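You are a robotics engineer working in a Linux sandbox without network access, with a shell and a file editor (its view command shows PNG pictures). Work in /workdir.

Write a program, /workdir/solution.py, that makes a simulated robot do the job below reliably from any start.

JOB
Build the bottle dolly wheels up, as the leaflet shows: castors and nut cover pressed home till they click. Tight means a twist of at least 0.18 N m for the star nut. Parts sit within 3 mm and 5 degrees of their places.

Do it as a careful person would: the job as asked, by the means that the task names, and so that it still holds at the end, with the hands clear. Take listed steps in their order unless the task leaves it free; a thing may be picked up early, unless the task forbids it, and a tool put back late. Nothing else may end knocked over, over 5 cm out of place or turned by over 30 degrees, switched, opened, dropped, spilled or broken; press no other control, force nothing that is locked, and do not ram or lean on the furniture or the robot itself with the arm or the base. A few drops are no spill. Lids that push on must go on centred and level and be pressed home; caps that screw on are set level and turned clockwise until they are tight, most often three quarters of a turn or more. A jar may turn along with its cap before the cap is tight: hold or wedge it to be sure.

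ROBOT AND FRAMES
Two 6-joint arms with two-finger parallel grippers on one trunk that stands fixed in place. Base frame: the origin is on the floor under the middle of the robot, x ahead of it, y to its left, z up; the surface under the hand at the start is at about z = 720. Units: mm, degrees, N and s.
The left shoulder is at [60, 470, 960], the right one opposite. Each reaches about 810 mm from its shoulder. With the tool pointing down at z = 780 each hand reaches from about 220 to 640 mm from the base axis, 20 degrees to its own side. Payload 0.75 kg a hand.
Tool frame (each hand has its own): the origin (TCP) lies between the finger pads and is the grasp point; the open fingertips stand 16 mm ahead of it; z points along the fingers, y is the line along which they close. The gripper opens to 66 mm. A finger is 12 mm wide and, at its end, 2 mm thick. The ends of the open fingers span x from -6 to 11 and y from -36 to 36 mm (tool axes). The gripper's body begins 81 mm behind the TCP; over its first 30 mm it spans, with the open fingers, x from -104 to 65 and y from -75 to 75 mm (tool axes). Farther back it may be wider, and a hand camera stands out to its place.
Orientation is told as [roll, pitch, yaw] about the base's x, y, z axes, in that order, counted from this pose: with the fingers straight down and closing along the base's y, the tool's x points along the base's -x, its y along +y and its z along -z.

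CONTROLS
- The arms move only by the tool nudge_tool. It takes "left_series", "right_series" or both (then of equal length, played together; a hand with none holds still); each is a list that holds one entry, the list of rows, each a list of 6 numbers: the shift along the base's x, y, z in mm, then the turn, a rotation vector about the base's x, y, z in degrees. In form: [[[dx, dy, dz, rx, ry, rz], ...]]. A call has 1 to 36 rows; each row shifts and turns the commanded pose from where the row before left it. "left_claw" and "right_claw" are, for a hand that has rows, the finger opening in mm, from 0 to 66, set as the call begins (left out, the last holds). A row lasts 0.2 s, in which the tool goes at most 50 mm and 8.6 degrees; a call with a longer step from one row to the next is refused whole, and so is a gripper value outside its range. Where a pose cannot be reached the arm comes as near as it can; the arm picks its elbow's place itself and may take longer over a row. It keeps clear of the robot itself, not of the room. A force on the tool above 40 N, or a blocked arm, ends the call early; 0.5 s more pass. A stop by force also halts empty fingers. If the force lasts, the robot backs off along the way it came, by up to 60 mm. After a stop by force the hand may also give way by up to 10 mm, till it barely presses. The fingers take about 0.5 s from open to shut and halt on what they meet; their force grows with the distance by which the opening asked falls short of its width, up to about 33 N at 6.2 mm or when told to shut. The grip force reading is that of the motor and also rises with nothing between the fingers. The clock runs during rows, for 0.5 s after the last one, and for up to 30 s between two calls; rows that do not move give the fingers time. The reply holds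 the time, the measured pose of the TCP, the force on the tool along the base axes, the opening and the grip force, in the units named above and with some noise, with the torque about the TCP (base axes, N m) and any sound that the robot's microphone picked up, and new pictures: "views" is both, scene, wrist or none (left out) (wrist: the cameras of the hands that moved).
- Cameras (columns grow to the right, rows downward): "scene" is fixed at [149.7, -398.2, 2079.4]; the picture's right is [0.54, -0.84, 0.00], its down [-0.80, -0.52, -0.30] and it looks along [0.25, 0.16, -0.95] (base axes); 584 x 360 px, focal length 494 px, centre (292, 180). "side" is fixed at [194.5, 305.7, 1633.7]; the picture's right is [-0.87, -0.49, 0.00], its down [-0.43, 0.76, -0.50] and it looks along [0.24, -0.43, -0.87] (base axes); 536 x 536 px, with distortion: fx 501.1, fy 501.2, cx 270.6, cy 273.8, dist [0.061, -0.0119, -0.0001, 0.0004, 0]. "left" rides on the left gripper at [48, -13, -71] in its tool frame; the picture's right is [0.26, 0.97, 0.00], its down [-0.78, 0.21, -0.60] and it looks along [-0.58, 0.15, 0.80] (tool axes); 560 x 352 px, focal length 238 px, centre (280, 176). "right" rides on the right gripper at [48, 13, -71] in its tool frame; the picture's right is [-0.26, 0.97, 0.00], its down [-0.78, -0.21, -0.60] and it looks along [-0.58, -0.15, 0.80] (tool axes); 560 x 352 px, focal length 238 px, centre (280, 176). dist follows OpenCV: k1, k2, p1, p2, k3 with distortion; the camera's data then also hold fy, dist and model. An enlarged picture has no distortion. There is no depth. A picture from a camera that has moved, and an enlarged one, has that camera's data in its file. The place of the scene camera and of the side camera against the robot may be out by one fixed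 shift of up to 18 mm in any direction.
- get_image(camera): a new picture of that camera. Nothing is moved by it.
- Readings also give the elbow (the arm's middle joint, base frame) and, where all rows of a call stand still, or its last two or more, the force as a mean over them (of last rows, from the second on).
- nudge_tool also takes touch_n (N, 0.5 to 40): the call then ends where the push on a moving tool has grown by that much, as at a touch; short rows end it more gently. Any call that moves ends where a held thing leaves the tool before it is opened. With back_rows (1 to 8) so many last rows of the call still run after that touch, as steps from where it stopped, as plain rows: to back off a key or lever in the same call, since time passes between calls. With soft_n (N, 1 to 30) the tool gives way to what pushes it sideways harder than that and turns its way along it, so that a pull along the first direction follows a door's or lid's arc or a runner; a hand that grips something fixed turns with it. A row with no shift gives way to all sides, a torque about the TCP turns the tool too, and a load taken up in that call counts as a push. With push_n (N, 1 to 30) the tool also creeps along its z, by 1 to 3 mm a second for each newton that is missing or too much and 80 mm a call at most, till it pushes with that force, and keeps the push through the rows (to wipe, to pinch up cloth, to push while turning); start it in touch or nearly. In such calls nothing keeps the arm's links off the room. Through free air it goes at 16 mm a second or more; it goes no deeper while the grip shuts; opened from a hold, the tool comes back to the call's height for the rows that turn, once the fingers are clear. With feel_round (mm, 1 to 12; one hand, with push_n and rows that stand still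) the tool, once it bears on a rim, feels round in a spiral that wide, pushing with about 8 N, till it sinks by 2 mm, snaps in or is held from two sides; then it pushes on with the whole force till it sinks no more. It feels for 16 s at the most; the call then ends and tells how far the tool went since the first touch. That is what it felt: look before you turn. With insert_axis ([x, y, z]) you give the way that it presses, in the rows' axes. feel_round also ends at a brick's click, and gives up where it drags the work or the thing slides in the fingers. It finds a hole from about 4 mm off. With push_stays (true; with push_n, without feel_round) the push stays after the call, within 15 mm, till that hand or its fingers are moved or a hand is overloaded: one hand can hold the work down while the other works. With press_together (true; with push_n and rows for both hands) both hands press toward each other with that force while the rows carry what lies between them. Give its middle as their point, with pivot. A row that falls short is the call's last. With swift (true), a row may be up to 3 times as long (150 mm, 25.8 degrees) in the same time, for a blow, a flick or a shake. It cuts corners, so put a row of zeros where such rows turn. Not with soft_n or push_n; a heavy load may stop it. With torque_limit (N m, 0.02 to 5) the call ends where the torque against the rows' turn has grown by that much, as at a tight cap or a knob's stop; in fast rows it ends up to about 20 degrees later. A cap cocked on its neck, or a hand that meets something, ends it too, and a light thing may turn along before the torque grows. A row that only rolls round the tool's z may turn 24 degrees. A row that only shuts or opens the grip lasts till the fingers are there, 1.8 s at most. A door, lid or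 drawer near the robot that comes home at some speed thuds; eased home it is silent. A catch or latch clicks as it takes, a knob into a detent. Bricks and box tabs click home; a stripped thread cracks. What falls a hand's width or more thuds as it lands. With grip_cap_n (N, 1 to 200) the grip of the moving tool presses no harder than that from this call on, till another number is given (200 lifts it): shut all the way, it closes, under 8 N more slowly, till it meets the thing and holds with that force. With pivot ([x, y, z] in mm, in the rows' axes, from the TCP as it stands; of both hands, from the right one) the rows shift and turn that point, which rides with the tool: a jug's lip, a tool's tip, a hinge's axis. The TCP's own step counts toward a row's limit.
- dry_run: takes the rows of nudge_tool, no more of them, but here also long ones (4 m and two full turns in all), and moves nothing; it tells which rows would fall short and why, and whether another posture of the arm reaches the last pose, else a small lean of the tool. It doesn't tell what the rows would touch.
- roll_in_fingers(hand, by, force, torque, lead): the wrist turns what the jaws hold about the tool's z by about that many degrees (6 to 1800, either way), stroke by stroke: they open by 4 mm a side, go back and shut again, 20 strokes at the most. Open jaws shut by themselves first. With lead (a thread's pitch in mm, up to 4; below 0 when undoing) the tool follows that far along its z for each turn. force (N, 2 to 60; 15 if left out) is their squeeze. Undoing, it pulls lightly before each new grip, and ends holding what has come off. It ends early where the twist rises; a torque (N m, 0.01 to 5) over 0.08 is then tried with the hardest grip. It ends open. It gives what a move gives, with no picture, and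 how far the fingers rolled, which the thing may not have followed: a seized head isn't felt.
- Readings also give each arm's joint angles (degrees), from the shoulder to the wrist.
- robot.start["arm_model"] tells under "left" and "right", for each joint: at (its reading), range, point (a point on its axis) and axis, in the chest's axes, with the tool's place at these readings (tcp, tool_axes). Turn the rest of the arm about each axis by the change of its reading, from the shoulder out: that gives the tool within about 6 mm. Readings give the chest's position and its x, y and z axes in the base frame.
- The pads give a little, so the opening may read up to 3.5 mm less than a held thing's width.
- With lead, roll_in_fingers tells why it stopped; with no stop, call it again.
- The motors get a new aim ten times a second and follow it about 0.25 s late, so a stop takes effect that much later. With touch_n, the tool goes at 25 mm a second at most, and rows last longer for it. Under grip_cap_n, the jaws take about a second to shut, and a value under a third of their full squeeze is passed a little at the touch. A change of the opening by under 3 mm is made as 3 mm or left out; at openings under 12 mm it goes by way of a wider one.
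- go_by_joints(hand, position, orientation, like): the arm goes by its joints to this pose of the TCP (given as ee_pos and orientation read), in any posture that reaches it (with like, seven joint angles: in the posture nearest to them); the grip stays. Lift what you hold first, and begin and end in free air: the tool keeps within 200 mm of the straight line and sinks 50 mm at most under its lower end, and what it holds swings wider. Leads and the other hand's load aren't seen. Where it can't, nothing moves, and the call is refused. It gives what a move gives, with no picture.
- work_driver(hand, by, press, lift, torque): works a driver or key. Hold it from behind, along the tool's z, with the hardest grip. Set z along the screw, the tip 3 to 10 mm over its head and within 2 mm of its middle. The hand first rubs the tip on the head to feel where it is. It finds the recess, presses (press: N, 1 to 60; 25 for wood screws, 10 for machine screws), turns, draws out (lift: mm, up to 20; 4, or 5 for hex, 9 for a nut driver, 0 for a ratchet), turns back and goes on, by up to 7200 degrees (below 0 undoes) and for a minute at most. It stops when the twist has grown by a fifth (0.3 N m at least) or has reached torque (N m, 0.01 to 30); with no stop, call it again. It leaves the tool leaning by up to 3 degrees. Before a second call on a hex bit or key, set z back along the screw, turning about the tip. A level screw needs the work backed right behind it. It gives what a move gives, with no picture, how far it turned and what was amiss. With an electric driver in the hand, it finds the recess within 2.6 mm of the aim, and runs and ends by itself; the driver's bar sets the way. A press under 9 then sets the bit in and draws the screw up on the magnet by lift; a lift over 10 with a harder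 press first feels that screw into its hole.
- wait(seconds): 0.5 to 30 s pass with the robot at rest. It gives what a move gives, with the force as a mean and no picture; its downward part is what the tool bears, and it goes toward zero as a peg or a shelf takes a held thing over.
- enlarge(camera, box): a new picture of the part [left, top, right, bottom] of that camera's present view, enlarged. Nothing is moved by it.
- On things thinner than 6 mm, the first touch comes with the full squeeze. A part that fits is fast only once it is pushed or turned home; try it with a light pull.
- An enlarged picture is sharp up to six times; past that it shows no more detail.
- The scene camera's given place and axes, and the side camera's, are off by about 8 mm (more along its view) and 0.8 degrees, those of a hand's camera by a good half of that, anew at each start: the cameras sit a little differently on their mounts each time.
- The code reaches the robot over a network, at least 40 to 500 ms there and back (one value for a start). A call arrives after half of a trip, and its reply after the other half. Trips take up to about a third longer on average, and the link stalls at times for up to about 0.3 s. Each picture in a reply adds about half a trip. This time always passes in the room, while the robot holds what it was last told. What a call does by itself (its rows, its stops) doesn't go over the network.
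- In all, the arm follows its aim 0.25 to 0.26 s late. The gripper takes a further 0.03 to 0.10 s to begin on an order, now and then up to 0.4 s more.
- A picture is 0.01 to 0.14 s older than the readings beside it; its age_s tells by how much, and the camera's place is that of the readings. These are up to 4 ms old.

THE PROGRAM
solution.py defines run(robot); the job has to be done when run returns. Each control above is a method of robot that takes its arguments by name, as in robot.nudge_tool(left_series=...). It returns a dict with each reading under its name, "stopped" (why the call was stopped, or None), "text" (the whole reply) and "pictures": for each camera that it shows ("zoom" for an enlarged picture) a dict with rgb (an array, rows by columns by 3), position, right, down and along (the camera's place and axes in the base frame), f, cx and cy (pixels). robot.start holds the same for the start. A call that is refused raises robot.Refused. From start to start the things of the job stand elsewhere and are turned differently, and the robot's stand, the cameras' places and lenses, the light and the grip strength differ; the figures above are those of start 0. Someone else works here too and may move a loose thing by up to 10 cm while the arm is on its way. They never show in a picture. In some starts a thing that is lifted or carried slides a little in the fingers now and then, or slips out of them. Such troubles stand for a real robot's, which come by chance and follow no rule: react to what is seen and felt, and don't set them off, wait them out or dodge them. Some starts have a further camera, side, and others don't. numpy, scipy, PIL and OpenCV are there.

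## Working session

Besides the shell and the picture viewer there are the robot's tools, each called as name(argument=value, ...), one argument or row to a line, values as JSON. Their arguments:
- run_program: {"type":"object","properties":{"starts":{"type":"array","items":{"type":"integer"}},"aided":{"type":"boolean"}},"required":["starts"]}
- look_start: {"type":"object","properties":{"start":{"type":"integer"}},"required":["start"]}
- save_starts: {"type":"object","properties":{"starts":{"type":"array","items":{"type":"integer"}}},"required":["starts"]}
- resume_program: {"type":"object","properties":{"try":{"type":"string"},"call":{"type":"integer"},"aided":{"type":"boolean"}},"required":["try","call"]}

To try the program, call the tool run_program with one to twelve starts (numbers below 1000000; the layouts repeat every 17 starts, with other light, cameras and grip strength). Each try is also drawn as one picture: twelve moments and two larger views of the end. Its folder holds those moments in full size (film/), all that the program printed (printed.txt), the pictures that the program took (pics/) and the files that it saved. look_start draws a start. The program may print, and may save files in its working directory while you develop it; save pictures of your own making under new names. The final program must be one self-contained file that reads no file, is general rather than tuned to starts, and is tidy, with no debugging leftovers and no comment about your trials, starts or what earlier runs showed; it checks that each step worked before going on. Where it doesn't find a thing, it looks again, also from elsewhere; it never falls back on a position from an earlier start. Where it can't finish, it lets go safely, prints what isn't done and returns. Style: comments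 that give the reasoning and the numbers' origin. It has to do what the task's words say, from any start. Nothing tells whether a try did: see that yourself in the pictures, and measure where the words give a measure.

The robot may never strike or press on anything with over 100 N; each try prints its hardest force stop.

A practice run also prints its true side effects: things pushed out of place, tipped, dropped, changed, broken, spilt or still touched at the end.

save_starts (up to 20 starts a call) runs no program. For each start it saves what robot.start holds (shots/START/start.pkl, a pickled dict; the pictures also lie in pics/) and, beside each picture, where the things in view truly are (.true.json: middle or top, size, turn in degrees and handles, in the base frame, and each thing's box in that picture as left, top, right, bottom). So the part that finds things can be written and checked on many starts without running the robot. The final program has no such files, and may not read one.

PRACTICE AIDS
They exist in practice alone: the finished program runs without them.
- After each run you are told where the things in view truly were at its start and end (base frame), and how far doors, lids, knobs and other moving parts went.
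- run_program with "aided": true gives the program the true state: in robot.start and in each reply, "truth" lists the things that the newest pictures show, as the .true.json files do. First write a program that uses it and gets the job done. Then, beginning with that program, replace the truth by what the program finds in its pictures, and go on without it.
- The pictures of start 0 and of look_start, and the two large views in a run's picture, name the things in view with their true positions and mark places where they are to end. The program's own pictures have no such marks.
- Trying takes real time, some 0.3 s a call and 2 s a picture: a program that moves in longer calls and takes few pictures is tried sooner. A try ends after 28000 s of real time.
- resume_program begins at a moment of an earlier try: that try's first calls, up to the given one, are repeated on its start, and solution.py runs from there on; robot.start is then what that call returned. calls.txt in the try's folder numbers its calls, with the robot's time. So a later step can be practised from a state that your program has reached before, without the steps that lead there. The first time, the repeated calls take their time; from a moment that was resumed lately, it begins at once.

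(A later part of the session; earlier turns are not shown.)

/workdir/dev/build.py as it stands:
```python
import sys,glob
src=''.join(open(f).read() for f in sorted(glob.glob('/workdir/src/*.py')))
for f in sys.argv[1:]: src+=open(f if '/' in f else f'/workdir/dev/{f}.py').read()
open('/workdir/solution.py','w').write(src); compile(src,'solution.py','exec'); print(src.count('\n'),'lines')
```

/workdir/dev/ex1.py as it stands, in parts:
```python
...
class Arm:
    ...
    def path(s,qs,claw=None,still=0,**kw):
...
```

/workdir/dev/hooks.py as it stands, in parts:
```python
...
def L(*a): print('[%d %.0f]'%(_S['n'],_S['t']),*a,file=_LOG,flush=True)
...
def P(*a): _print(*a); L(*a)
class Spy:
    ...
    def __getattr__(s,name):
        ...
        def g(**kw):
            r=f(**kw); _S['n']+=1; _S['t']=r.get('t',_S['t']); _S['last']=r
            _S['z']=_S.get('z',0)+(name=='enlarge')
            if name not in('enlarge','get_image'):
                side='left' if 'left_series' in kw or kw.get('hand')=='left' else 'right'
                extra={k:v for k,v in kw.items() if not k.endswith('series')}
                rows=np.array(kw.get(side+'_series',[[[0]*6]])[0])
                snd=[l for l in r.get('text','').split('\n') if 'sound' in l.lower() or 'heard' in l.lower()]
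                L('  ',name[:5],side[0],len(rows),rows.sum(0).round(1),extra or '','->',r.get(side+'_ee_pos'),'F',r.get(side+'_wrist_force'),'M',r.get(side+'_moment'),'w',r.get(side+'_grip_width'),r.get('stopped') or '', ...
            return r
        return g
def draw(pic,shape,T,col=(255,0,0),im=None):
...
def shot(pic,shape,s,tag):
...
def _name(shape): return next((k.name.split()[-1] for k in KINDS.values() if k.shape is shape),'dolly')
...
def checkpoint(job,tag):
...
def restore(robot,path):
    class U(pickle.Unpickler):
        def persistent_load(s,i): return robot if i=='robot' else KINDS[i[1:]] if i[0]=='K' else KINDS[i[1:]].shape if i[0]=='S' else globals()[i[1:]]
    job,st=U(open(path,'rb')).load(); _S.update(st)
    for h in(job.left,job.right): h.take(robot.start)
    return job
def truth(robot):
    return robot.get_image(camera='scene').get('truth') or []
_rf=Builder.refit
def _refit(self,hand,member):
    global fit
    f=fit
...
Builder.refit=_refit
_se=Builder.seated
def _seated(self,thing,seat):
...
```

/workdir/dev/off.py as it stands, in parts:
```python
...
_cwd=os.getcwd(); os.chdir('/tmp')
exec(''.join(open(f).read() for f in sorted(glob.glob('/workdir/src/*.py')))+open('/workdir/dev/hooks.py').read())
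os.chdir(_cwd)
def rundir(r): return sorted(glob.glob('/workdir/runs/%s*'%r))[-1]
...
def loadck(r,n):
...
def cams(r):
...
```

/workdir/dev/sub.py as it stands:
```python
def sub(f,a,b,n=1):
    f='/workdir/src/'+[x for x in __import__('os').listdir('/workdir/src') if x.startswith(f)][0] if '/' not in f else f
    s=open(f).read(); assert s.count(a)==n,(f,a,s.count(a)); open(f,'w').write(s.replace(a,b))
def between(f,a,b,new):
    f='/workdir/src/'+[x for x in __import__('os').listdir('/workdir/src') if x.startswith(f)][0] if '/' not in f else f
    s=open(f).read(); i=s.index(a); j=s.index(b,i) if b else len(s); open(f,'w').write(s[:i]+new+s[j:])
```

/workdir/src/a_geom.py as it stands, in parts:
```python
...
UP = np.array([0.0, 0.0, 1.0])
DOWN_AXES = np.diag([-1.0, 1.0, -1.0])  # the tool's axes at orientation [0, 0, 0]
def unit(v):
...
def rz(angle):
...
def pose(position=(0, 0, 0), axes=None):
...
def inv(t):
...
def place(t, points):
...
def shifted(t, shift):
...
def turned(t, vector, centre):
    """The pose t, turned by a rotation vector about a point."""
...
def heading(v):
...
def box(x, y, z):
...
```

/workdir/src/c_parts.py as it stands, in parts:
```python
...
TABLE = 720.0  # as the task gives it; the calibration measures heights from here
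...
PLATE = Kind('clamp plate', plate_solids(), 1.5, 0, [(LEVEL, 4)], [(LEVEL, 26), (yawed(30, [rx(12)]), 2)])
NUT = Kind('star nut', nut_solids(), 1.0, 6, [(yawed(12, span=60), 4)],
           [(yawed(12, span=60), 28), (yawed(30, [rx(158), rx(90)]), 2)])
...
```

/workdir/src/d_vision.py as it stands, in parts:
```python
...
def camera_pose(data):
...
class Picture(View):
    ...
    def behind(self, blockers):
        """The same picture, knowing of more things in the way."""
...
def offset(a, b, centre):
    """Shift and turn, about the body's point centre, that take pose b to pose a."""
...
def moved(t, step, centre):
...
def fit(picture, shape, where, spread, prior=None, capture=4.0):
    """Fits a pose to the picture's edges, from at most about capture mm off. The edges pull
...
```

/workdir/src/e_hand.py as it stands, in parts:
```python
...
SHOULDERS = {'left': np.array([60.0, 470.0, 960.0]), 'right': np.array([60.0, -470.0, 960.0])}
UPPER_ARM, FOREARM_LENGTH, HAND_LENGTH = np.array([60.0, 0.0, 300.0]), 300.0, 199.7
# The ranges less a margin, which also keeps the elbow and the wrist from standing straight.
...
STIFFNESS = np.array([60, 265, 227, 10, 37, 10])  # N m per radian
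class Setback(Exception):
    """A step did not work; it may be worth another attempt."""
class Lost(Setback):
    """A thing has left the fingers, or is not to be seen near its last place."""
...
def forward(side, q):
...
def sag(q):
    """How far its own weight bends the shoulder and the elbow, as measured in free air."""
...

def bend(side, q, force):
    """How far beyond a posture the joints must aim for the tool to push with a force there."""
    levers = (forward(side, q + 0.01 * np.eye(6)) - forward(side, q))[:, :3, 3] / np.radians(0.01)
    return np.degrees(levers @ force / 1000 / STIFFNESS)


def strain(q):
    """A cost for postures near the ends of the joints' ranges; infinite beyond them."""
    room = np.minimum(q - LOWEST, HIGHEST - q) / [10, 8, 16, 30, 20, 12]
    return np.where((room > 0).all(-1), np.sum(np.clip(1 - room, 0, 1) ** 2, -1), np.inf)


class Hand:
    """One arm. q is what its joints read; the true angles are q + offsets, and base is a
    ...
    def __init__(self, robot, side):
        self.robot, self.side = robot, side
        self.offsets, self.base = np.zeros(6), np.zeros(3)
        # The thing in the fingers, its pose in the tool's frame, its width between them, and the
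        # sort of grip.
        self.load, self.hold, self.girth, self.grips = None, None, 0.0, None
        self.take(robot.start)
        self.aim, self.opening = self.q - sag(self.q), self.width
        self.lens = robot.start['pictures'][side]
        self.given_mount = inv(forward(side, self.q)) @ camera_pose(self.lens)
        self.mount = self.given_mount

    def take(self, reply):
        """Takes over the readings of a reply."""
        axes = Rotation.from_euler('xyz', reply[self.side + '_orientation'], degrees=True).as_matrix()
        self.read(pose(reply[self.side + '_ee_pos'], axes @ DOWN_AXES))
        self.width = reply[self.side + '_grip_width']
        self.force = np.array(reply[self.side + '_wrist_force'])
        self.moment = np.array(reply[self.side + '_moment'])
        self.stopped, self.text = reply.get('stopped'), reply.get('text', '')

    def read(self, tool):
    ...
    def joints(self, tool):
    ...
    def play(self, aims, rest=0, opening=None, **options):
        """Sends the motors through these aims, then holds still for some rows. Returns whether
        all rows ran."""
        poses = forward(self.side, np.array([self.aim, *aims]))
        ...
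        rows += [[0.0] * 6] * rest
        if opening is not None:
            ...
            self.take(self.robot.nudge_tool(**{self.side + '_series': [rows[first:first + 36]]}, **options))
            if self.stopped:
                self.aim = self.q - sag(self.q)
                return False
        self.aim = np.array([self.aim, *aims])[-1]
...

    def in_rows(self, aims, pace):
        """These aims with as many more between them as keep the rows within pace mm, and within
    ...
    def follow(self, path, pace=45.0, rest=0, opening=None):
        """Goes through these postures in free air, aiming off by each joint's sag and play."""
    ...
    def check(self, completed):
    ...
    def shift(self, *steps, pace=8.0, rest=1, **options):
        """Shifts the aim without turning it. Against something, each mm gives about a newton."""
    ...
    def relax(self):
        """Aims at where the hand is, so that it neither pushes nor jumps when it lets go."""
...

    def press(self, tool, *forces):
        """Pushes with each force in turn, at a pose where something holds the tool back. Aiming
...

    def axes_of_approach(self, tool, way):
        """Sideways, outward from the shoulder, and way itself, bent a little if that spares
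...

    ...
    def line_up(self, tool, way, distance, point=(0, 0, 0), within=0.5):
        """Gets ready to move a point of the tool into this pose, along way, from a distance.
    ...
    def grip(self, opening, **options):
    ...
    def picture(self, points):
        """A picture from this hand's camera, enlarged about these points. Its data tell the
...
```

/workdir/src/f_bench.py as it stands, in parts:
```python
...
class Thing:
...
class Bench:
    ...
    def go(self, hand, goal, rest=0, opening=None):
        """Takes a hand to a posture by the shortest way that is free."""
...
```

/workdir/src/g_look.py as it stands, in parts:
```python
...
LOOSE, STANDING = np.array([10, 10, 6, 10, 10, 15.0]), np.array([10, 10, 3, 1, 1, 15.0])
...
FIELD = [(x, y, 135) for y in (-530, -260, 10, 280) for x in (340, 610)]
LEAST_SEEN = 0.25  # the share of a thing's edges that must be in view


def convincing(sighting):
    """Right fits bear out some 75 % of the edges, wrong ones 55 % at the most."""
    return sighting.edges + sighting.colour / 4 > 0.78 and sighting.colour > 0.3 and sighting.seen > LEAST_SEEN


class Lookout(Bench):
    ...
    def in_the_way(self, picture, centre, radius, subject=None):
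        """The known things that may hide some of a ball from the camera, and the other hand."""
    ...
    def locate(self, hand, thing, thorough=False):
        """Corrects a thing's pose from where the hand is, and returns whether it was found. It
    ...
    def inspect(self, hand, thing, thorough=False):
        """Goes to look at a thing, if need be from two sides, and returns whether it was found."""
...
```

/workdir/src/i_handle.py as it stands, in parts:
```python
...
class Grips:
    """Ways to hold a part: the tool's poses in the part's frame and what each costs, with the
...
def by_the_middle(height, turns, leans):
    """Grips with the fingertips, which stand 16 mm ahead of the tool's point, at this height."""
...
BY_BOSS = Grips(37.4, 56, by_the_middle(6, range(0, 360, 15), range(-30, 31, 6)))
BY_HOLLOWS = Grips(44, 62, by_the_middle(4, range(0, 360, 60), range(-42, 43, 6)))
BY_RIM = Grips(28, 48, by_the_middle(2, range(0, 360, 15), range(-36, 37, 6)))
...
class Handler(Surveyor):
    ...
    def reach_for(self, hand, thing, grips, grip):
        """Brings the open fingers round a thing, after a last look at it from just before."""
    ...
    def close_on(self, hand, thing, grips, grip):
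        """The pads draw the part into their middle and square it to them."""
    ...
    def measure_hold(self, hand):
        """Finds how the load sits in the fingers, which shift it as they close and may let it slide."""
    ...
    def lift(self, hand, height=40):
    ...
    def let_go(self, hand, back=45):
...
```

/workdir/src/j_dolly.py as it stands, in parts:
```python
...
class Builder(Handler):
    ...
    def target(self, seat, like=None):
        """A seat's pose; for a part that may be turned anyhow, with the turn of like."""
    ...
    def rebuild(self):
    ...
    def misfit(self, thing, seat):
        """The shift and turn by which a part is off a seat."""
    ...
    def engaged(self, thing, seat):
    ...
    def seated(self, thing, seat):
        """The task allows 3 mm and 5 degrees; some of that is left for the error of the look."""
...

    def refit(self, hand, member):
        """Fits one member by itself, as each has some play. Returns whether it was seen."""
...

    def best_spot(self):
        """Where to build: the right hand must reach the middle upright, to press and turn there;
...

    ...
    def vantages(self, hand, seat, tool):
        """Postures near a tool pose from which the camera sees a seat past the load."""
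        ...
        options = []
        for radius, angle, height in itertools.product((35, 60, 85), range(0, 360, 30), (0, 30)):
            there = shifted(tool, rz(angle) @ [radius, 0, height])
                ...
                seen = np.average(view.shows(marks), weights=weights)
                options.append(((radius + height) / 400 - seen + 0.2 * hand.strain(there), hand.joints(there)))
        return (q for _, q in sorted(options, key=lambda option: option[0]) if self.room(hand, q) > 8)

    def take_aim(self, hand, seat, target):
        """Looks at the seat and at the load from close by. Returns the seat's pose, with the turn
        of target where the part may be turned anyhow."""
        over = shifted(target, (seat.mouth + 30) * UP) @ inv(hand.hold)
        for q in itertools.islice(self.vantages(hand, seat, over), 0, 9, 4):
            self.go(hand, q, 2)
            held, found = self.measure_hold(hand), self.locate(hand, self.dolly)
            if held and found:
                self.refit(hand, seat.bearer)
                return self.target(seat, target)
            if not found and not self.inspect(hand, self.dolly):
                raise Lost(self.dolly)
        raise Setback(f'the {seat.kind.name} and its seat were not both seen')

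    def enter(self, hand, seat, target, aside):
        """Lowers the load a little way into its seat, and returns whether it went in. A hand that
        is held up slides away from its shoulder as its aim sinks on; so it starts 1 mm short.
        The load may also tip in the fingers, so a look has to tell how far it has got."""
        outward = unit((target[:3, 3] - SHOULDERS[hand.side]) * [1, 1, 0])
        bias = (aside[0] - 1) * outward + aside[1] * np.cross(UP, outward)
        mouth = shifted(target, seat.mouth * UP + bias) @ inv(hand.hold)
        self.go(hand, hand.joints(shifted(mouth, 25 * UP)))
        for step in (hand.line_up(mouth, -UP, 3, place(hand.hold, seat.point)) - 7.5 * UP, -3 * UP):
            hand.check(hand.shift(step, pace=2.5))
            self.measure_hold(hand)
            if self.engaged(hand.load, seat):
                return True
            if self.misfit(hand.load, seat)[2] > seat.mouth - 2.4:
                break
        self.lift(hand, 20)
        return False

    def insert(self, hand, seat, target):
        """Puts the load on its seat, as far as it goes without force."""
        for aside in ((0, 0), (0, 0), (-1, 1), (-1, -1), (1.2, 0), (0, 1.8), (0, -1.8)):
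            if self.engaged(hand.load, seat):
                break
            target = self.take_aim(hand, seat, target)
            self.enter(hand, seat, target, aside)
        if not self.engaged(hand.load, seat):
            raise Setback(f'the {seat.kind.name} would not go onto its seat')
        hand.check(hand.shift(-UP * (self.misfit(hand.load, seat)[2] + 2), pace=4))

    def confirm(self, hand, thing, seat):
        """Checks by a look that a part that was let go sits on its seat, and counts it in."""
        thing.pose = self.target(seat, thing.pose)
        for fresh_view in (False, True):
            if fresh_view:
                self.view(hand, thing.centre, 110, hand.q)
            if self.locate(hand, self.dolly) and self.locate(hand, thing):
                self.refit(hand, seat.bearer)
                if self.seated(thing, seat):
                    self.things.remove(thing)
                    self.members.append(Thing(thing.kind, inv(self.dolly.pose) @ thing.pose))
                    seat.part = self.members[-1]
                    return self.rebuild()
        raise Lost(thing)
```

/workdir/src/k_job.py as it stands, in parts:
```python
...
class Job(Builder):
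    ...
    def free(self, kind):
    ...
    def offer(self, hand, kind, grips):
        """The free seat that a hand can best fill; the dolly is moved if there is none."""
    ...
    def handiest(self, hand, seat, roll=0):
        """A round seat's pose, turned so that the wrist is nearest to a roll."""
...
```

```bash
cd /workdir
cat runs/029_start6/calls.txt | sed -n '538,570p' | cut -c1-80
cat > dev/m7.py <<'E'

def tr(robot,*names):
    for t in truth(robot):
        if any(n in t['name'] for n in names): L('TRUE',*[v for k,v in t.items() if k not in('box','size')])
def run(robot):
    robot=Spy(robot); b=restore(robot,'/workdir/runs/027_start6/ck_534.pkl'); h=b.right
    seat=b.free(NUT)[0]; nut=h.load; d=b.dolly
    def look():
        b.measure_hold(h); L('mis',b.misfit(nut,seat))
        for r in (70,130):
            pic=h.picture(d.pose[:3,3]+box((-r,r),(-r,r),(30,)))
            view=pic.behind(b.in_the_way(pic,d.centre,d.shape.radius,d))
            for sp in ((3,3,3,1,1,3),(3,3,1,.3,.3,3)):
                s=fit(view,d.shape,d.pose,sp,capture=3); shot(view,d.shape,s,'dolly'); old=d.pose; d.pose=s.pose; L('   mis',r,b.misfit(nut,seat),np.sqrt(np.diag(np.linalg.inv(s.information)))); d.pose=old
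        tr(robot,'star','hub')
    look()
    h.shift(-6*UP,pace=2.5); look()
E
python3 dev/build.py hooks m7
```

```text
538 751.7 s nudge_tool
539 753.0 s nudge_tool
540 753.1 s enlarge
541 753.4 s get_image
542 754.6 s wait
543 756.3 s nudge_tool
544 757.9 s nudge_tool
545 758.0 s get_image
546 759.8 s nudge_tool
547 761.4 s nudge_tool
548 761.5 s get_image
549 763.3 s nudge_tool
550 764.9 s nudge_tool
551 765.0 s get_image
552 766.4 s nudge_tool
553 767.4 s nudge_tool
554 769.5 s nudge_tool
555 769.6 s get_image
556 770.9 s nudge_tool
557 771.1 s enlarge
558 771.3 s enlarge
559 771.6 s enlarge
560 773.9 s nudge_tool
561 774.0 s enlarge
562 776.1 s nudge_tool
563 778.2 s nudge_tool
564 779.7 s nudge_tool
565 781.2 s nudge_tool
566 781.4 s get_image
567 782.7 s nudge_tool
568 782.8 s get_image
569 784.8 s nudge_tool
570 784.9 s get_image
1960 lines
```

resume_program(
  try="027_start6",
  call=534,
  aided=true,
)

```text
start 6: the program ran to its end; ended at 751 s after 9 calls; force stops 0; side effects: wd nut is still touched; picture: runs/030_start6/film.png
truly, at the start (base frame, mm): dolly hub middle [393.0, -65.0, 745.0], turned 80.0 degrees; dolly arm middle [250.0, 179.0, 736.0], turned -76.0 degrees; dolly arm middle [304.0, 193.0, 736.0], turned -76.0 degrees; dolly arm middle [359.0, 207.0, 736.0], turned -76.0 degrees; dolly arm middle [413.0, 220.0, 736.0], turned -76.0 degrees; dolly arm middle [467.0, 234.0, 736.0], turned -76.0 degrees; clamp plate middle [277.0, -301.0, 731.0], turned -48.0 degrees; star nut middle [238.0, -412.0, 734.0], turned -90.0 degrees; nut cover middle [308.0, -412.0, 729.0], turned -90.0 degrees; castor middle [385.0, -290.0, 755.0], turned 0.0 degrees; castor middle [385.0, -352.0, 755.0], turned 0.0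 degrees; castor middle [519.0, -270.0, 741.0], turned 50.0 degrees; castor middle [521.0, -376.0, 738.0], turned -36.0 degrees; castor middle [455.0, -383.0, 755.0], turned 0.0 degrees; second castor wheel middle [393.0, -352.0, 778.0], turned to -0.0 degrees (shut 0.0, open 360.0); first castor wheel middle [393.0, -290.0, 778.0], turned to 0.0 degrees (shut 0.0, open 360.0)
truly, at the end (base frame, mm): dolly hub middle [412.0, -63.0, 745.0], turned -145.0 degrees; dolly arm middle [329.0, -33.0, 733.0], turned 160.0 degrees; dolly arm middle [415.0, 26.0, 733.0], turned 88.0 degrees; dolly arm middle [463.0, -135.0, 733.0], turned -55.0 degrees; dolly arm middle [497.0, -37.0, 733.0], turned 17.0 degrees; dolly arm middle [358.0, -133.0, 733.0], turned -128.0 degrees; clamp plate middle [413.0, -63.0, 754.0], turned -15.0 degrees; star nut middle [412.0, -60.0, 781.0], turned 123.0 degrees; nut cover middle [307.0, -411.0, 729.0], turned -90.0 degrees; castor middle [385.0, -289.0, 755.0], turned 0.0 degrees; castor middle [385.0, -351.0, 755.0], turned 0.0 degrees; castor middle [519.0, -270.0, 741.0], turned 49.0 degrees; castor middle [521.0, -376.0, 738.0], turned -36.0 degrees; castor middle [455.0, -382.0, 755.0], turned 0.0 degrees; first castor wheel middle [393.0, -289.0, 778.0], turned to 0.0 degrees (shut 0.0, open 360.0); third castor wheel middle [539.0, -257.0, 739.0], turned to -18.3 degrees (shut 0.0, open 360.0)
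truly, parts that move: second castor wheel turns from 0 (shut) to 360 (open) degrees: -0 at the start, -0 to -0 on the way, -0 at the end; first castor wheel turns from 0 (shut) to 360 (open) degrees: 0 at the start, 0 to 0 on the way, 0 at the end; third castor wheel turns from 0 (shut) to 360 (open) degrees: -18.3 at the start, -18.3 to -18.3 on the way, -18.3 at the end
```

```bash
cd /workdir; cat runs/030_start6/dev.log | sed 's/  */ /g' | cut -c1-170; python3 dev/fits.py 030 None 5
```

```text
[535 747] fit#257 nut e0.64 c0.98 s0.96 [410. -61.5 784.9] yaw -86.8 tilt 1.2 px/mm 5.7
[535 747] mis [-1.1 1.87 11.72 -0.12 -0.21 0.01]
[536 747] fit#258 dolly e0.64 c0.97 s0.36 [403.6 -73.8 745.3] yaw -126.7 tilt 2.4 px/mm 2.2
[536 747] mis 70 [-2.31 2.81 11.67 -2.61 -1.48 0.09] [0.06 0.07 0.15 0.28 0.26 0.04]
[536 747] fit#259 dolly e0.59 c0.97 s0.35 [403.1 -73.8 745.6] yaw -126.4 tilt 0.9 px/mm 2.2
[536 747] mis 70 [-1.32 2.16 11.47 -0.64 0.15 0.01] [0.06 0.08 0.17 0.29 0.27 0.04]
[537 747] fit#260 dolly e0.66 c0.97 s0.47 [403.2 -73.7 745.8] yaw -126.6 tilt 1.3 px/mm 1.7
[537 747] mis 130 [-1.72 2.44 11.04 -1.8 -0.68 0.05] [0.07 0.1 0.2 0.1 0.29 0.04]
[537 747] fit#261 dolly e0.63 c0.98 s0.45 [403. -74. 746.1] yaw -126.4 tilt 1.5 px/mm 1.7
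[537 747] mis 130 [-1.22 2.11 10.99 -0.02 0.08 -0. ] [0.07 0.1 0.19 0.12 0.25 0.04]
[538 747] TRUE dolly hub [412.0, -63.0, 745.0] -145.0 0 [720.0, 771.0]
[538 747] TRUE star nut [411.0, -60.0, 783.0] 123.0 1 [773.0, 794.0]
[539 750] nudge r 4 [ 0. 0. -6. 0. 0. 0.] -> [407.0, -59.0, 795.1] F [-3.0, -3.9, 6.7] M [-0.18, 0.12, 0.0] w 44.9 
[539 750] shifted [ 0.72 -1.02 -1.84 0.16 -0. -0.02]
[540 750] fit#262 nut e0.64 c0.95 s0.96 [410.3 -61.1 782.6] yaw -86.9 tilt 1.1 px/mm 5.7
[540 750] mis [-0.75 2.26 9.4 -0.02 -0.32 0. ]
[541 750] fit#263 dolly e0.63 c0.98 s0.35 [403.8 -73.6 745.3] yaw -126.7 tilt 2.4 px/mm 2.2
[541 750] mis 70 [-2.04 3. 9.4 -2.41 -1.63 0.09] [0.06 0.07 0.15 0.28 0.26 0.04]
[541 750] fit#264 dolly e0.61 c0.97 s0.34 [403.1 -73.9 744.7] yaw -126.3 tilt 1.5 px/mm 2.2
[541 750] mis 70 [-0.83 2.5 10.27 -0.06 -0.19 0. ] [0.06 0.08 0.16 0.26 0.24 0.04]
[542 750] fit#265 dolly e0.65 c0.97 s0.48 [403.4 -73.6 745.8] yaw -126.6 tilt 1.5 px/mm 1.8
[542 750] mis 130 [-1.41 2.75 8.95 -1.67 -1.01 0.05] [0.07 0.09 0.2 0.1 0.29 0.04]
[542 750] fit#266 dolly e0.64 c0.98 s0.44 [403. -74. 745.] yaw -126.3 tilt 1.5 px/mm 1.8
[542 750] mis 130 [-0.79 2.56 9.93 -0.07 -0.31 0. ] [0.07 0.1 0.21 0.15 0.29 0.04]
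[543 750] TRUE dolly hub [412.0, -63.0, 745.0] -145.0 0 [720.0, 771.0]
[543 750] TRUE star nut [412.0, -60.0, 781.0] 123.0 1 [771.0, 792.0]
/workdir/runs/030_start6 10
```

View /workdir/view/a.png

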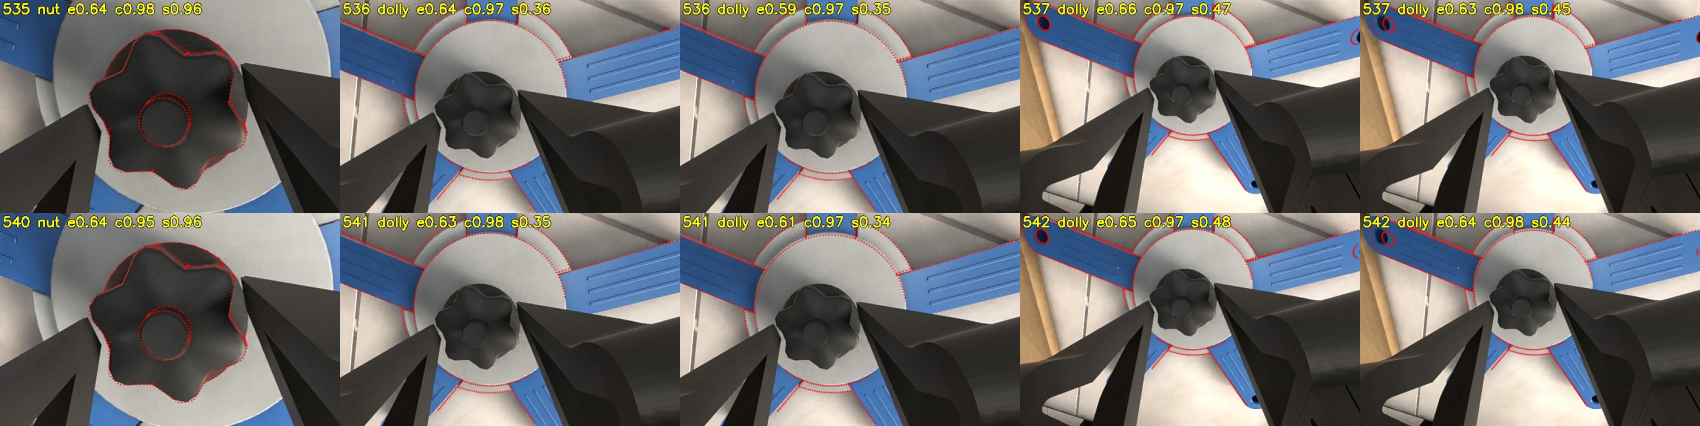

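```bash
cd /workdir; cat > dev/t12.py <<'E'
exec(open('/workdir/dev/off.py').read())
import re
def cmp(run,ck,side):
    b=loadck(run if ck[0] is None else ck[0],ck[1]); h=getattr(b,side)
    C=cams(run); z0=min(v[0] for v in C.values())-1; F=sorted(glob.glob(rundir(run)+'/pics/*_zoom.json'),key=lambda f:int(os.path.basename(f).split('_')[0]))
    last=None
    for l in open(rundir(run)+'/dev.log'):
        m=re.match(r'\[(\d+) .*nudge (\w) (\d+).*-> (\[.*?\]) F',l)
        if m and m[2]==side[0]:
            n=int(m[1])+1
            if n in C:
                d=json.load(open(F[len(F)-len(C)+C[n][0]-z0-1])); T=camera_pose(d)@inv(h.given_mount); p=np.array(eval(m[4]))
                if np.linalg.norm(T[:3,3]-p)<30: print(n,m[3],p,T[:3,3]-p,d.get('age_s'))
    print(d)
cmp('030_start6',('027_start6',534),'right')
cmp('027_start6',('027_start6',534),'right')
cmp('029_start6',('027_start6',534),'right')
E
python3 dev/t12.py | cut -c1-400
```

```text
540 4 [407.  -59.  795.1] [-0.32  1.4  -0.3 ] 0.023
{'position': [435.4, -59.8, 877.0], 'right': [0.2784, -0.9538, -0.1135], 'down': [-0.8936, -0.3006, 0.3334], 'along': [-0.3521, 0.0086, -0.9359], 'f': 561.3, 'cx': 304.9, 'cy': 246.7, 'age_s': 0.023}
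504 14 [ 275.4 -400.1  807.9] [ 0.27  0.15 -0.37] 0.042
507 8 [ 257.7 -408.6  797.5] [-0.11  0.17 -0.13] 0.051
515 3 [ 267.6 -409.5  806.8] [-0.12  0.02 -0.27] 0.032
518 3 [ 260.1 -408.9  799.9] [-0.58  0.03 -0.36] 0.033
524 8 [ 241.8 -408.4  786.6] [-0.23  0.19 -0.25] 0.041
526 32 [ 408.2 -147.8  823.9] [-0.72  1.56 -0.5 ] 0.036
540 3 [410.  -57.9 792.9] [-0.67  1.56 -0.38] 0.031
{'position': [437.2, -59.0, 875.0], 'right': [0.2795, -0.9531, -0.1159], 'down': [-0.897, -0.3023, 0.3226], 'along': [-0.3425, 0.0138, -0.9395], 'f': 560.8, 'cx': 304.8, 'cy': 246.5, 'age_s': 0.031}
556 3 [399.3 -43.8 866. ] [ 0.37  1.69 -0.22] 0.045
560 7 [415.2 -53.6 853.5] [-0.43  1.78 -0.61] 0.024
{'position': [461.8, -70.8, 923.7], 'right': [-0.2729, -0.9598, -0.0652], 'down': [-0.7793, 0.1809, 0.6], 'along': [-0.5641, 0.2145, -0.7973], 'f': 610.3, 'cx': 285.9, 'cy': 387.9, 'age_s': 0.024}
```

```bash
cd /workdir; cat > dev/t12.py <<'E'
exec(open('/workdir/dev/off.py').read())
import re
def cmp(run,side):
    C=cams(run); z0=min(v[0] for v in C.values())-1; F=sorted(glob.glob(rundir(run)+'/pics/*_zoom.json'),key=lambda f:int(os.path.basename(f).split('_')[0]))
    A=[];B=[];PP=[]
    for l in open(rundir(run)+'/dev.log'):
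        m=re.match(r'\[(\d+) .*nudge (\w) (\d+).*-> (\[.*?\]) F',l)
        if m and m[2]==side[0]:
            n=int(m[1])+1
            if n in C:
                d=json.load(open(F[len(F)-len(C)+C[n][0]-z0-1])); T=camera_pose(d); p=np.array(eval(m[4]))
                if 80<np.linalg.norm(T[:3,3]-p)<95: A.append(np.c_[T[:3,:3],np.eye(3)]); B.append(T[:3,3]-p); PP.append(p)
    A=np.array(A);B=np.array(B); x=np.linalg.lstsq(A.reshape(-1,6),B.ravel(),rcond=None)[0]; r=B-A@x
    print(run,side,len(A),x,np.linalg.norm(x[:3]),'res',r.std(0),abs(r).max(0))
for run in('024_start6','024_start1','025_start3','025_start9','025_start10','025_start12'):
    for s in('left','right'): cmp(run,s)
E
python3 dev/t12.py | cut -c1-400
```

```text
024_start6 left 96 [ -0.01   2.5  -86.72   0.09   0.13  -0.04] 86.75155822997372 res [0.15 0.16 0.18] [0.33 0.53 0.58]
024_start6 right 21 [ -0.08   2.46 -86.61  -0.17   0.88  -0.02] 86.64708245858296 res [0.16 0.15 0.17] [0.34 0.41 0.36]
024_start1 left 58 [ -0.04   2.42 -86.57   0.16  -0.23   0.13] 86.60216135421436 res [0.15 0.15 0.17] [0.31 0.31 0.68]
024_start1 right 35 [ -0.03   2.41 -86.59   0.57  -0.96   0.1 ] 86.62003567183277 res [0.2  0.14 0.16] [0.64 0.35 0.38]
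025_start3 left 22 [ -0.01   2.45 -86.53   0.11   0.31   0.08] 86.56784869520558 res [0.14 0.15 0.18] [0.31 0.26 0.43]
025_start3 right 13 [  0.02   2.47 -86.52   0.36   1.18   0.05] 86.5547417832623 res [0.18 0.14 0.17] [0.34 0.31 0.43]
025_start9 left 16 [ -0.06   2.45 -86.62   0.27  -0.     0.05] 86.65946925100798 res [0.11 0.12 0.11] [0.21 0.23 0.28]
025_start9 right 13 [  0.     2.39 -86.6    1.23   0.24   0.03] 86.63726594576553 res [0.14 0.15 0.17] [0.22 0.26 0.36]
025_start10 left 19 [  0.01   2.43 -86.52   0.25  -0.07   0.07] 86.55060357731249 res [0.12 0.15 0.17] [0.26 0.34 0.39]
025_start10 right 13 [ -0.06   2.44 -86.69   1.2   -0.39  -0.04] 86.71961590540677 res [0.08 0.14 0.18] [0.17 0.25 0.35]
025_start12 left 22 [ -0.02   2.45 -86.6    0.25   0.04   0.04] 86.63303045895617 res [0.17 0.15 0.13] [0.47 0.25 0.27]
025_start12 right 14 [  0.02   2.49 -86.67   1.01   0.62  -0.04] 86.7048650433028 res [0.17 0.08 0.12] [0.27 0.14 0.25]
```

```bash
cd /workdir; cat > dev/t12.py <<'E'
exec(open('/workdir/dev/off.py').read())
for side in('left','right'):
    M=[]
    for s in range(37):
        st=pickle.load(open('/workdir/shots/%d/start.pkl'%s,'rb'))
        axes=Rotation.from_euler('xyz',st[side+'_orientation'],degrees=True).as_matrix()@DOWN_AXES
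        m=inv(pose(st[side+'_ee_pos'],axes))@camera_pose(st['pictures'][side]); M.append(m)
        if s in(1,3,6,9,10,12): print(s,axes@(m[:3,3]-m[:3,:3]@[-0.02,2.45,-86.6]),st['chest position'])
    M=np.array(M); np.set_printoptions(precision=4); print(side,M.mean(0),M.std(0)[:3],M.mean(0)[:3,:3]@[-0.02,2.45,-86.6]); np.set_printoptions(precision=2)
E
python3 dev/t12.py | cut -c1-400
```

```text
1 [ 0.16 -0.07  0.17] [0.0, 0.1, 959.8]
3 [ 0.18  0.23 -0.01] [0.1, 0.0, 960.0]
6 [0.22 0.08 0.11] [0.0, -0.1, 959.9]
9 [ 0.27  0.03 -0.  ] [-0.2, 0.1, 959.9]
10 [ 0.02 -0.02  0.01] [-0.1, -0.1, 960.1]
12 [ 0.15  0.2  -0.  ] [0.1, 0.1, 960.1]
left [[  0.256   -0.7757  -0.5768  48.1145]
 [  0.9667   0.2055   0.1527 -12.7471]
 [  0.0001  -0.5967   0.8025 -70.9988]
 [  0.       0.       0.       1.    ]] [[0.0009 0.0006 0.001  0.2811]
 [0.0002 0.0011 0.0009 0.2281]
 [0.0011 0.0009 0.0007 0.1493]] [ 48.0463 -12.7385 -70.9565]
1 [ 0.43 -1.14  0.24] [0.0, 0.1, 959.8]
3 [ 0.51  1.06 -0.12] [0.1, 0.0, 960.0]
6 [-0.09  0.84  0.34] [0.0, -0.1, 959.9]
9 [ 1.16 -0.01 -0.26] [-0.2, 0.1, 959.9]
10 [ 1.12 -0.47  0.  ] [-0.1, -0.1, 960.1]
12 [ 0.9   0.44 -0.03] [0.1, 0.1, 960.1]
right [[ -0.2562  -0.7756  -0.5769  48.1231]
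 [  0.9666  -0.2056  -0.1528  12.6632]
 [ -0.0001  -0.5968   0.8024 -70.969 ]
 [  0.       0.       0.       1.    ]] [[0.001  0.0008 0.001  0.912 ]
 [0.0003 0.001  0.0011 0.7761]
 [0.0011 0.001  0.0007 0.1565]] [ 48.0613  12.7094 -70.9516]
```

```bash
cd /workdir
python3 - <<'E'
exec(open('dev/sub.py').read())
sub('e_','''UPPER_ARM, FOREARM_LENGTH''','''LENSES = {'left': np.array([48.1, -12.7, -71.0]), 'right': np.array([48.1, 12.7, -71.0])}  # in the tool's frame
UPPER_ARM, FOREARM_LENGTH''')
sub('e_','''        self.take(robot.start)
        self.aim, self.opening = self.q - sag(self.q), self.width
        self.lens = robot.start['pictures'][side]
        self.given_mount = inv(forward(side, self.q)) @ camera_pose(self.lens)
        self.mount = self.given_mount
''','''        # The readings and the camera's data tell the tool's place up to 1.2 mm apart, by a fixed bias.
        self.lens, self.bias = robot.start['pictures'][side], np.zeros(3)
        self.take(robot.start)
        self.bias = camera_pose(self.lens)[:3, 3] - place(self.tool, LENSES[side])
        self.take(robot.start)
        self.mount = self.given_mount = inv(self.tool) @ camera_pose(self.lens)
        self.aim, self.opening = self.q - sag(self.q), self.width
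''')
sub('e_',"pose(reply[self.side + '_ee_pos'], axes","pose(reply[self.side + '_ee_pos'] + self.bias, axes")
between('e_','def bend(','def strain','''def bend(side, q, force, moment=(0, 0, 0)):
    """How far beyond a posture the joints must aim for the tool to exert a force and a moment."""
    levers = np.array([offset(t, forward(side, q), np.zeros(3)) for t in forward(side, q + 0.01 * np.eye(6))]) / 0.01
    return np.degrees((np.degrees(levers[:, :3]) @ force / 1000 + levers[:, 3:] @ moment) / STIFFNESS)


''')
sub('e_','''            if self.stopped:
                self.aim = self.q - sag(self.q)
''','''            if self.stopped:  # the motors' effort tells where they now aim
                self.aim = self.q - sag(self.q) - bend(self.side, self.q, self.force, self.moment)
''')
between('e_','    def press(','    def axes_of','''    def press(self, tools, push, pace=6.0, **options):
        """Goes through poses at which something holds the tool up, pushing down with a force.
        Aiming the tool deeper would also tilt it, as the shoulder gives more than the wrist; so
        each joint aims ahead by its own share."""
        aims = [q - sag(q) + bend(self.side, q, -push * UP) for q in self.joints(np.array(tools))]
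        return self.play(self.in_rows(aims, pace), 2, **options)

''')
sub('g_','''def convincing(sighting):''','''def convincing(sighting, least_seen=LEAST_SEEN):''')
sub('g_','sighting.seen > LEAST_SEEN\n\n','sighting.seen > least_seen\n\n')
sub('g_','''LEAST_SEEN = 0.25  # the share of a thing's edges that must be in view''','''# The share of a thing's edges that must be in view to find it, and to follow it from a known pose.
LEAST_SEEN, GLIMPSE = 0.25, 0.07''')
between('j_','    def refit(','    def best_spot','''    def track(self, hand, seat):
        """Refits the dolly in a picture of a seat's surroundings, and then by itself the member
        that bears the seat, as each has some play. Returns the dolly's sighting."""
        dolly, reach = self.dolly, 50 + seat.kind.shape.radius
        picture = hand.picture(place(self.target(seat), seat.point) + box((-reach, reach), (-reach, reach), (0,)))
        picture = picture.behind(self.in_the_way(picture, dolly.centre, dolly.shape.radius, dolly))
        level = pose([*dolly.pose[:2, 3], TABLE], rz(heading(dolly.pose[:3, 0])))
        for capture in (4, 10):
            whole = fit(picture, dolly.shape, dolly.pose, STANDING, level, capture)
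            if convincing(whole, GLIMPSE):
                dolly.pose = whole.pose
                self.refit(picture, seat.bearer)
                break
        return whole

    def refit(self, picture, member):
        frame = self.dolly.pose
        view = picture.behind([(m.shape, frame @ m.pose) for m in self.members if m is not member])
        sighting = fit(view, member.shape, frame @ member.pose, (1.5, 1.5, 0.02, 0.02, 0.02, 2), capture=2.5)
        if convincing(sighting, 2 * GLIMPSE):
            member.pose = inv(frame) @ sighting.pose

''')
sub('j_','(35, 60, 85), range(0, 360, 30), (0, 30)','(35, 60, 85, 115), range(0, 360, 30), (0, 30, 60)')
sub('j_','(radius + height) / 400','(radius + height) / 600')
between('j_','    def take_aim(','    def enter','''    def take_aim(self, hand, seat, target):
        """Looks at the seat from beside it, and at the load."""
        over = shifted(target, (seat.mouth + 30) * UP) @ inv(hand.hold)
        for q in itertools.islice(self.vantages(hand, seat, over), 0, 9, 4):
            self.go(hand, q, 2)
            held = self.measure_hold(hand)
            found = convincing(self.track(hand, seat), GLIMPSE)
            if held and (found or self.locate(hand, self.dolly)):
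                return
        raise Lost(self.dolly) if held else Setback(f'the {seat.kind.name} is not to be seen in the fingers')

    def hover(self, hand, seat, target, aside):
        """Brings the load 3 mm over its seat's mouth, and aside of it by so much outward from the
        shoulder and to the left. Looks from there correct the aim. Returns the step down to the mouth."""
        outward = unit((target[:3, 3] - SHOULDERS[hand.side]) * [1, 1, 0])
        bias = aside[0] * outward + aside[1] * np.cross(UP, outward)
        for _ in range(3):
            mouth = shifted(self.target(seat, target), seat.mouth * UP + bias) @ inv(hand.hold)
            if np.linalg.norm(mouth[:3, 3] - hand.tool[:3, 3]) > 30:
                self.go(hand, hand.joints(shifted(mouth, 25 * UP)))
            step = hand.line_up(mouth, -UP, 3, place(hand.hold, seat.point))
            self.measure_hold(hand)
            sighting = self.track(hand, seat)
            if sighting.seen > 2 * GLIMPSE and not convincing(sighting, GLIMPSE):
                self.lift(hand, 25)
                raise Lost(self.dolly)
            off = self.misfit(hand.load, seat)[:3] - bias
            if np.linalg.norm(off[:2] - outward[:2] * (off @ outward) / 2) < 0.8:
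                break
        return unit(step) * max(off[2] - seat.mouth, 0)

''')
between('j_','    def enter(','    def insert','''    def enter(self, hand, seat, target, aside):
        """Lowers the load a little way into its seat, and returns whether it went in. The load may
        tip in the fingers instead, so a look has to tell how far it has got."""
        for step in (self.hover(hand, seat, target, aside) - 7.5 * UP, -3 * UP):
            hand.check(hand.shift(step, pace=2.5))
            if self.misfit(hand.load, seat)[2] > seat.mouth - 2.4:
                break
            self.measure_hold(hand)
            if self.engaged(hand.load, seat):
                return True
        self.lift(hand, 12)
        return False

''')
between('j_','    def insert(','    def confirm','''    def insert(self, hand, seat, target):
        """Puts the load on its seat, as far as it goes without force. A hand that is held up
        slides away from its shoulder as its aim sinks on; so it mostly starts short."""
        for attempt, aside in enumerate(((-1.5, 0), (-1.5, 0), (-2, 1), (-2, -1), (0, 0), (-3, 0), (-1, 2), (-1, -2))):
            if self.engaged(hand.load, seat):
                break
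            if attempt % 4 == 0:
                self.take_aim(hand, seat, target)
            self.enter(hand, seat, target, aside)
        if not self.engaged(hand.load, seat):
            raise Setback(f'the {seat.kind.name} would not go onto its seat')
        hand.check(hand.shift(-UP * (self.misfit(hand.load, seat)[2] + 2), pace=4))

''')
between('j_','    def confirm(',None,'''    def confirm(self, hand, thing, seat):
        """Checks by a look that a part that was let go sits on its seat, and counts it in."""
        thing.pose = self.target(seat, thing.pose)
        for fresh_view in (False, True):
            if fresh_view:
                self.view(hand, thing.centre, 110, hand.q)
            if self.locate(hand, thing) and convincing(self.track(hand, seat), GLIMPSE) and self.seated(thing, seat):
                where = self.target(seat, thing.pose)
                where = moved(where, offset(thing.pose, where, seat.point) * [0.5, 0.5, 0, 0, 0, 1], seat.point)
                seat.part = Thing(thing.kind, inv(self.dolly.pose) @ where)
                self.things.remove(thing)
                self.members.append(seat.part)
                return self.rebuild()
        raise Lost(thing)
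''')
sub('i_','BY_HOLLOWS = Grips(44, 62, by_the_middle(4, range(0, 360, 60), range(-42, 43, 6)))','''BY_FLANGE = Grips(45, 62, by_the_middle(2, range(0, 360, 15), range(-42, 43, 6)))''')
H='/workdir/dev/hooks.py'
between(H,'_rf=Builder.refit','_se=Builder.seated','''_tk=Builder.track
def _track(self,hand,seat):
    global fit
    f=fit
    def g(view,shape,*a,**k):
        s=f(view,shape,*a,**k); shot(view,shape,s,'t_'+_name(shape)); return s
    fit=g
    try: r=_tk(self,hand,seat)
    finally: fit=f
    if hand.load and hand.load.kind is seat.kind: L('mis',self.misfit(hand.load,seat))
    return r
Builder.track=_track
def tr(robot,*names):
    for t in truth(robot):
        if any(n in t['name'] for n in names): L('TRUE',*[v for k,v in t.items() if k not in('box','size')])
''')
sub(H,"    for h in(job.left,job.right): h.take(robot.start)\n","""    for h in(job.left,job.right):
        if not hasattr(h,'bias'):
            d=h.given_mount[:3,3]-LENSES[h.side]; h.bias=camera_pose(h.lens)[:3,:3]@h.given_mount[:3,:3].T@d
            h.given_mount=shifted(h.given_mount,-d); h.mount=shifted(h.mount,-d)
            if h.load: h.hold=shifted(h.hold,-d)
        if h.side+'_ee_pos' in robot.start: h.take(robot.start)
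""")
sub(H,"            if name not in('enlarge','get_image'):","""            for l in r.get('text','').split('\\n'):
                if name not in('enlarge','get_image') and not l.startswith(('left','right','t:','chest')) and l.strip(): L('TEXT',l[:200])
            if name not in('enlarge','get_image'):""")
sub(H,"                snd=[l for l in r.get('text','').split('\\n') if 'sound' in l.lower() or 'heard' in l.lower()]\n","")
sub(H,",*snd)",")")
E
cat > dev/m7.py <<'E'

def twist(b,hand,angle,push,**o):
    axis,tool=hand.load.pose[:3,3],hand.tool
    return hand.press([shifted(turned(tool,-a*UP,axis),-3.0*a/360*UP) for a in np.arange(0,angle+1,5)],push,**o)
def run(robot):
    robot=Spy(robot); b=restore(robot,'/workdir/runs/024_start6/ck_502.pkl'); h=b.right
    for m in b.members:
        m.pose=pose([*m.pose[:2,3],27*(m.kind is PLATE)],rz(heading(m.pose[:3,0])))
    b.rebuild()
    try:
        seat=b.offer(h,NUT,BY_FLANGE); step(b,b.fetch,h,seat,BY_FLANGE); nut=h.load
        T=b.handiest(h,seat,-150); b.take_aim(h,seat,T); st=b.hover(h,seat,T,(0,0)); tr(robot,'star','hub'); checkpoint(b,'lined')
        h.shift(st-2*UP,pace=2.5); h.press([h.tool],9); b.measure_hold(h); b.track(h,seat); tr(robot,'star','hub')
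        twist(b,h,60,9); b.measure_hold(h); b.track(h,seat); tr(robot,'star','hub')
        b.let_go(h); tr(robot,'star','hub'); checkpoint(b,'put')
        G=Grips(45,62,by_the_middle(1,range(0,360,5),(0,)))
        L(b.inspect(h,nut)); b.track(h,seat); L(b.misfit(nut,seat))
        for stroke in range(4):
            nut.pose=b.target(seat,nut.pose)@pose(UP*b.misfit(nut,seat)[2])
            k=np.argmin(np.abs(h.joints(nut.pose@G.tools)[:,5]+160))
            if stroke==0: b.reach_for(h,nut,G,G.tools[k])
            else: h.follow([h.joints(nut.pose@G.tools[k])],rest=1)
            b.close_on(h,nut,G,G.tools[k]); b.measure_hold(h); b.track(h,seat); tr(robot,'star','hub'); checkpoint(b,'gripped')
            for part in range(4):
                ok=twist(b,h,80,16,pace=18,torque_limit=0.25); L('z',b.misfit(nut,seat),'lag',h.aim-h.q)
                if not ok: break
            tr(robot,'star','hub')
            if not ok:
                checkpoint(b,'stop'); h.play([],3)
                for push in (10,16,22,28,34):
                    twist(b,h,10,push); tr(robot,'star','hub')
                break
            h.relax(); h.load=None; h.grip(62)
        b.let_go(h)
    except Setback as e: P('gave up',e)
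E
python3 dev/build.py hooks m7
```

```text
2016 lines
```

resume_program(
  try="024_start6",
  call=502,
  aided=true,
)

```text
start 6: the program ran to its end; ended at 800 s after 72 calls; force stops 0; side effects: none; picture: runs/031_start6/film.png
truly, at the start (base frame, mm): dolly hub middle [393.0, -65.0, 745.0], turned 80.0 degrees; dolly arm middle [250.0, 179.0, 736.0], turned -76.0 degrees; dolly arm middle [304.0, 193.0, 736.0], turned -76.0 degrees; dolly arm middle [359.0, 207.0, 736.0], turned -76.0 degrees; dolly arm middle [413.0, 220.0, 736.0], turned -76.0 degrees; dolly arm middle [467.0, 234.0, 736.0], turned -76.0 degrees; clamp plate middle [277.0, -301.0, 731.0], turned -48.0 degrees; star nut middle [238.0, -412.0, 734.0], turned -90.0 degrees; nut cover middle [308.0, -412.0, 729.0], turned -90.0 degrees; castor middle [385.0, -290.0, 755.0], turned 0.0 degrees; castor middle [385.0, -352.0, 755.0], turned 0.0 degrees; castor middle [519.0, -270.0, 741.0], turned 50.0 degrees; castor middle [521.0, -376.0, 738.0], turned -36.0 degrees; castor middle [455.0, -383.0, 755.0], turned 0.0 degrees; second castor wheel middle [393.0, -352.0, 778.0], turned to -0.0 degrees (shut 0.0, open 360.0); first castor wheel middle [393.0, -290.0, 778.0], turned to 0.0 degrees (shut 0.0, open 360.0)
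truly, at the end (base frame, mm): dolly hub middle [408.0, -64.0, 745.0], turned -140.0 degrees; dolly arm middle [322.0, -41.0, 733.0], turned 164.0 degrees; dolly arm middle [403.0, 25.0, 733.0], turned 93.0 degrees; dolly arm middle [464.0, -133.0, 733.0], turned -52.0 degrees; dolly arm middle [490.0, -32.0, 733.0], turned 20.0 degrees; dolly arm middle [359.0, -138.0, 733.0], turned -124.0 degrees; clamp plate middle [408.0, -64.0, 754.0], turned -9.0 degrees; star nut middle [408.0, -64.0, 778.0], turned 132.0 degrees; nut cover middle [307.0, -411.0, 729.0], turned -90.0 degrees; castor middle [385.0, -289.0, 755.0], turned 0.0 degrees; castor middle [385.0, -351.0, 755.0], turned 0.0 degrees; castor middle [519.0, -270.0, 741.0], turned 50.0 degrees; castor middle [521.0, -376.0, 738.0], turned -36.0 degrees; castor middle [455.0, -382.0, 755.0], turned 0.0 degrees; first castor wheel middle [393.0, -289.0, 778.0], turned to 0.0 degrees (shut 0.0, open 360.0); third castor wheel middle [539.0, -257.0, 739.0], turned to -18.3 degrees (shut 0.0, open 360.0)
truly, parts that move: second castor wheel turns from 0 (shut) to 360 (open) degrees: -0 at the start, -0 to -0 on the way, 0 at the end; first castor wheel turns from 0 (shut) to 360 (open) degrees: 0 at the start, 0 to 0 on the way, 0 at the end; third castor wheel turns from 0 (shut) to 360 (open) degrees: -18.5 at the start, -18.5 to -18.3 on the way, -18.3 at the end
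```

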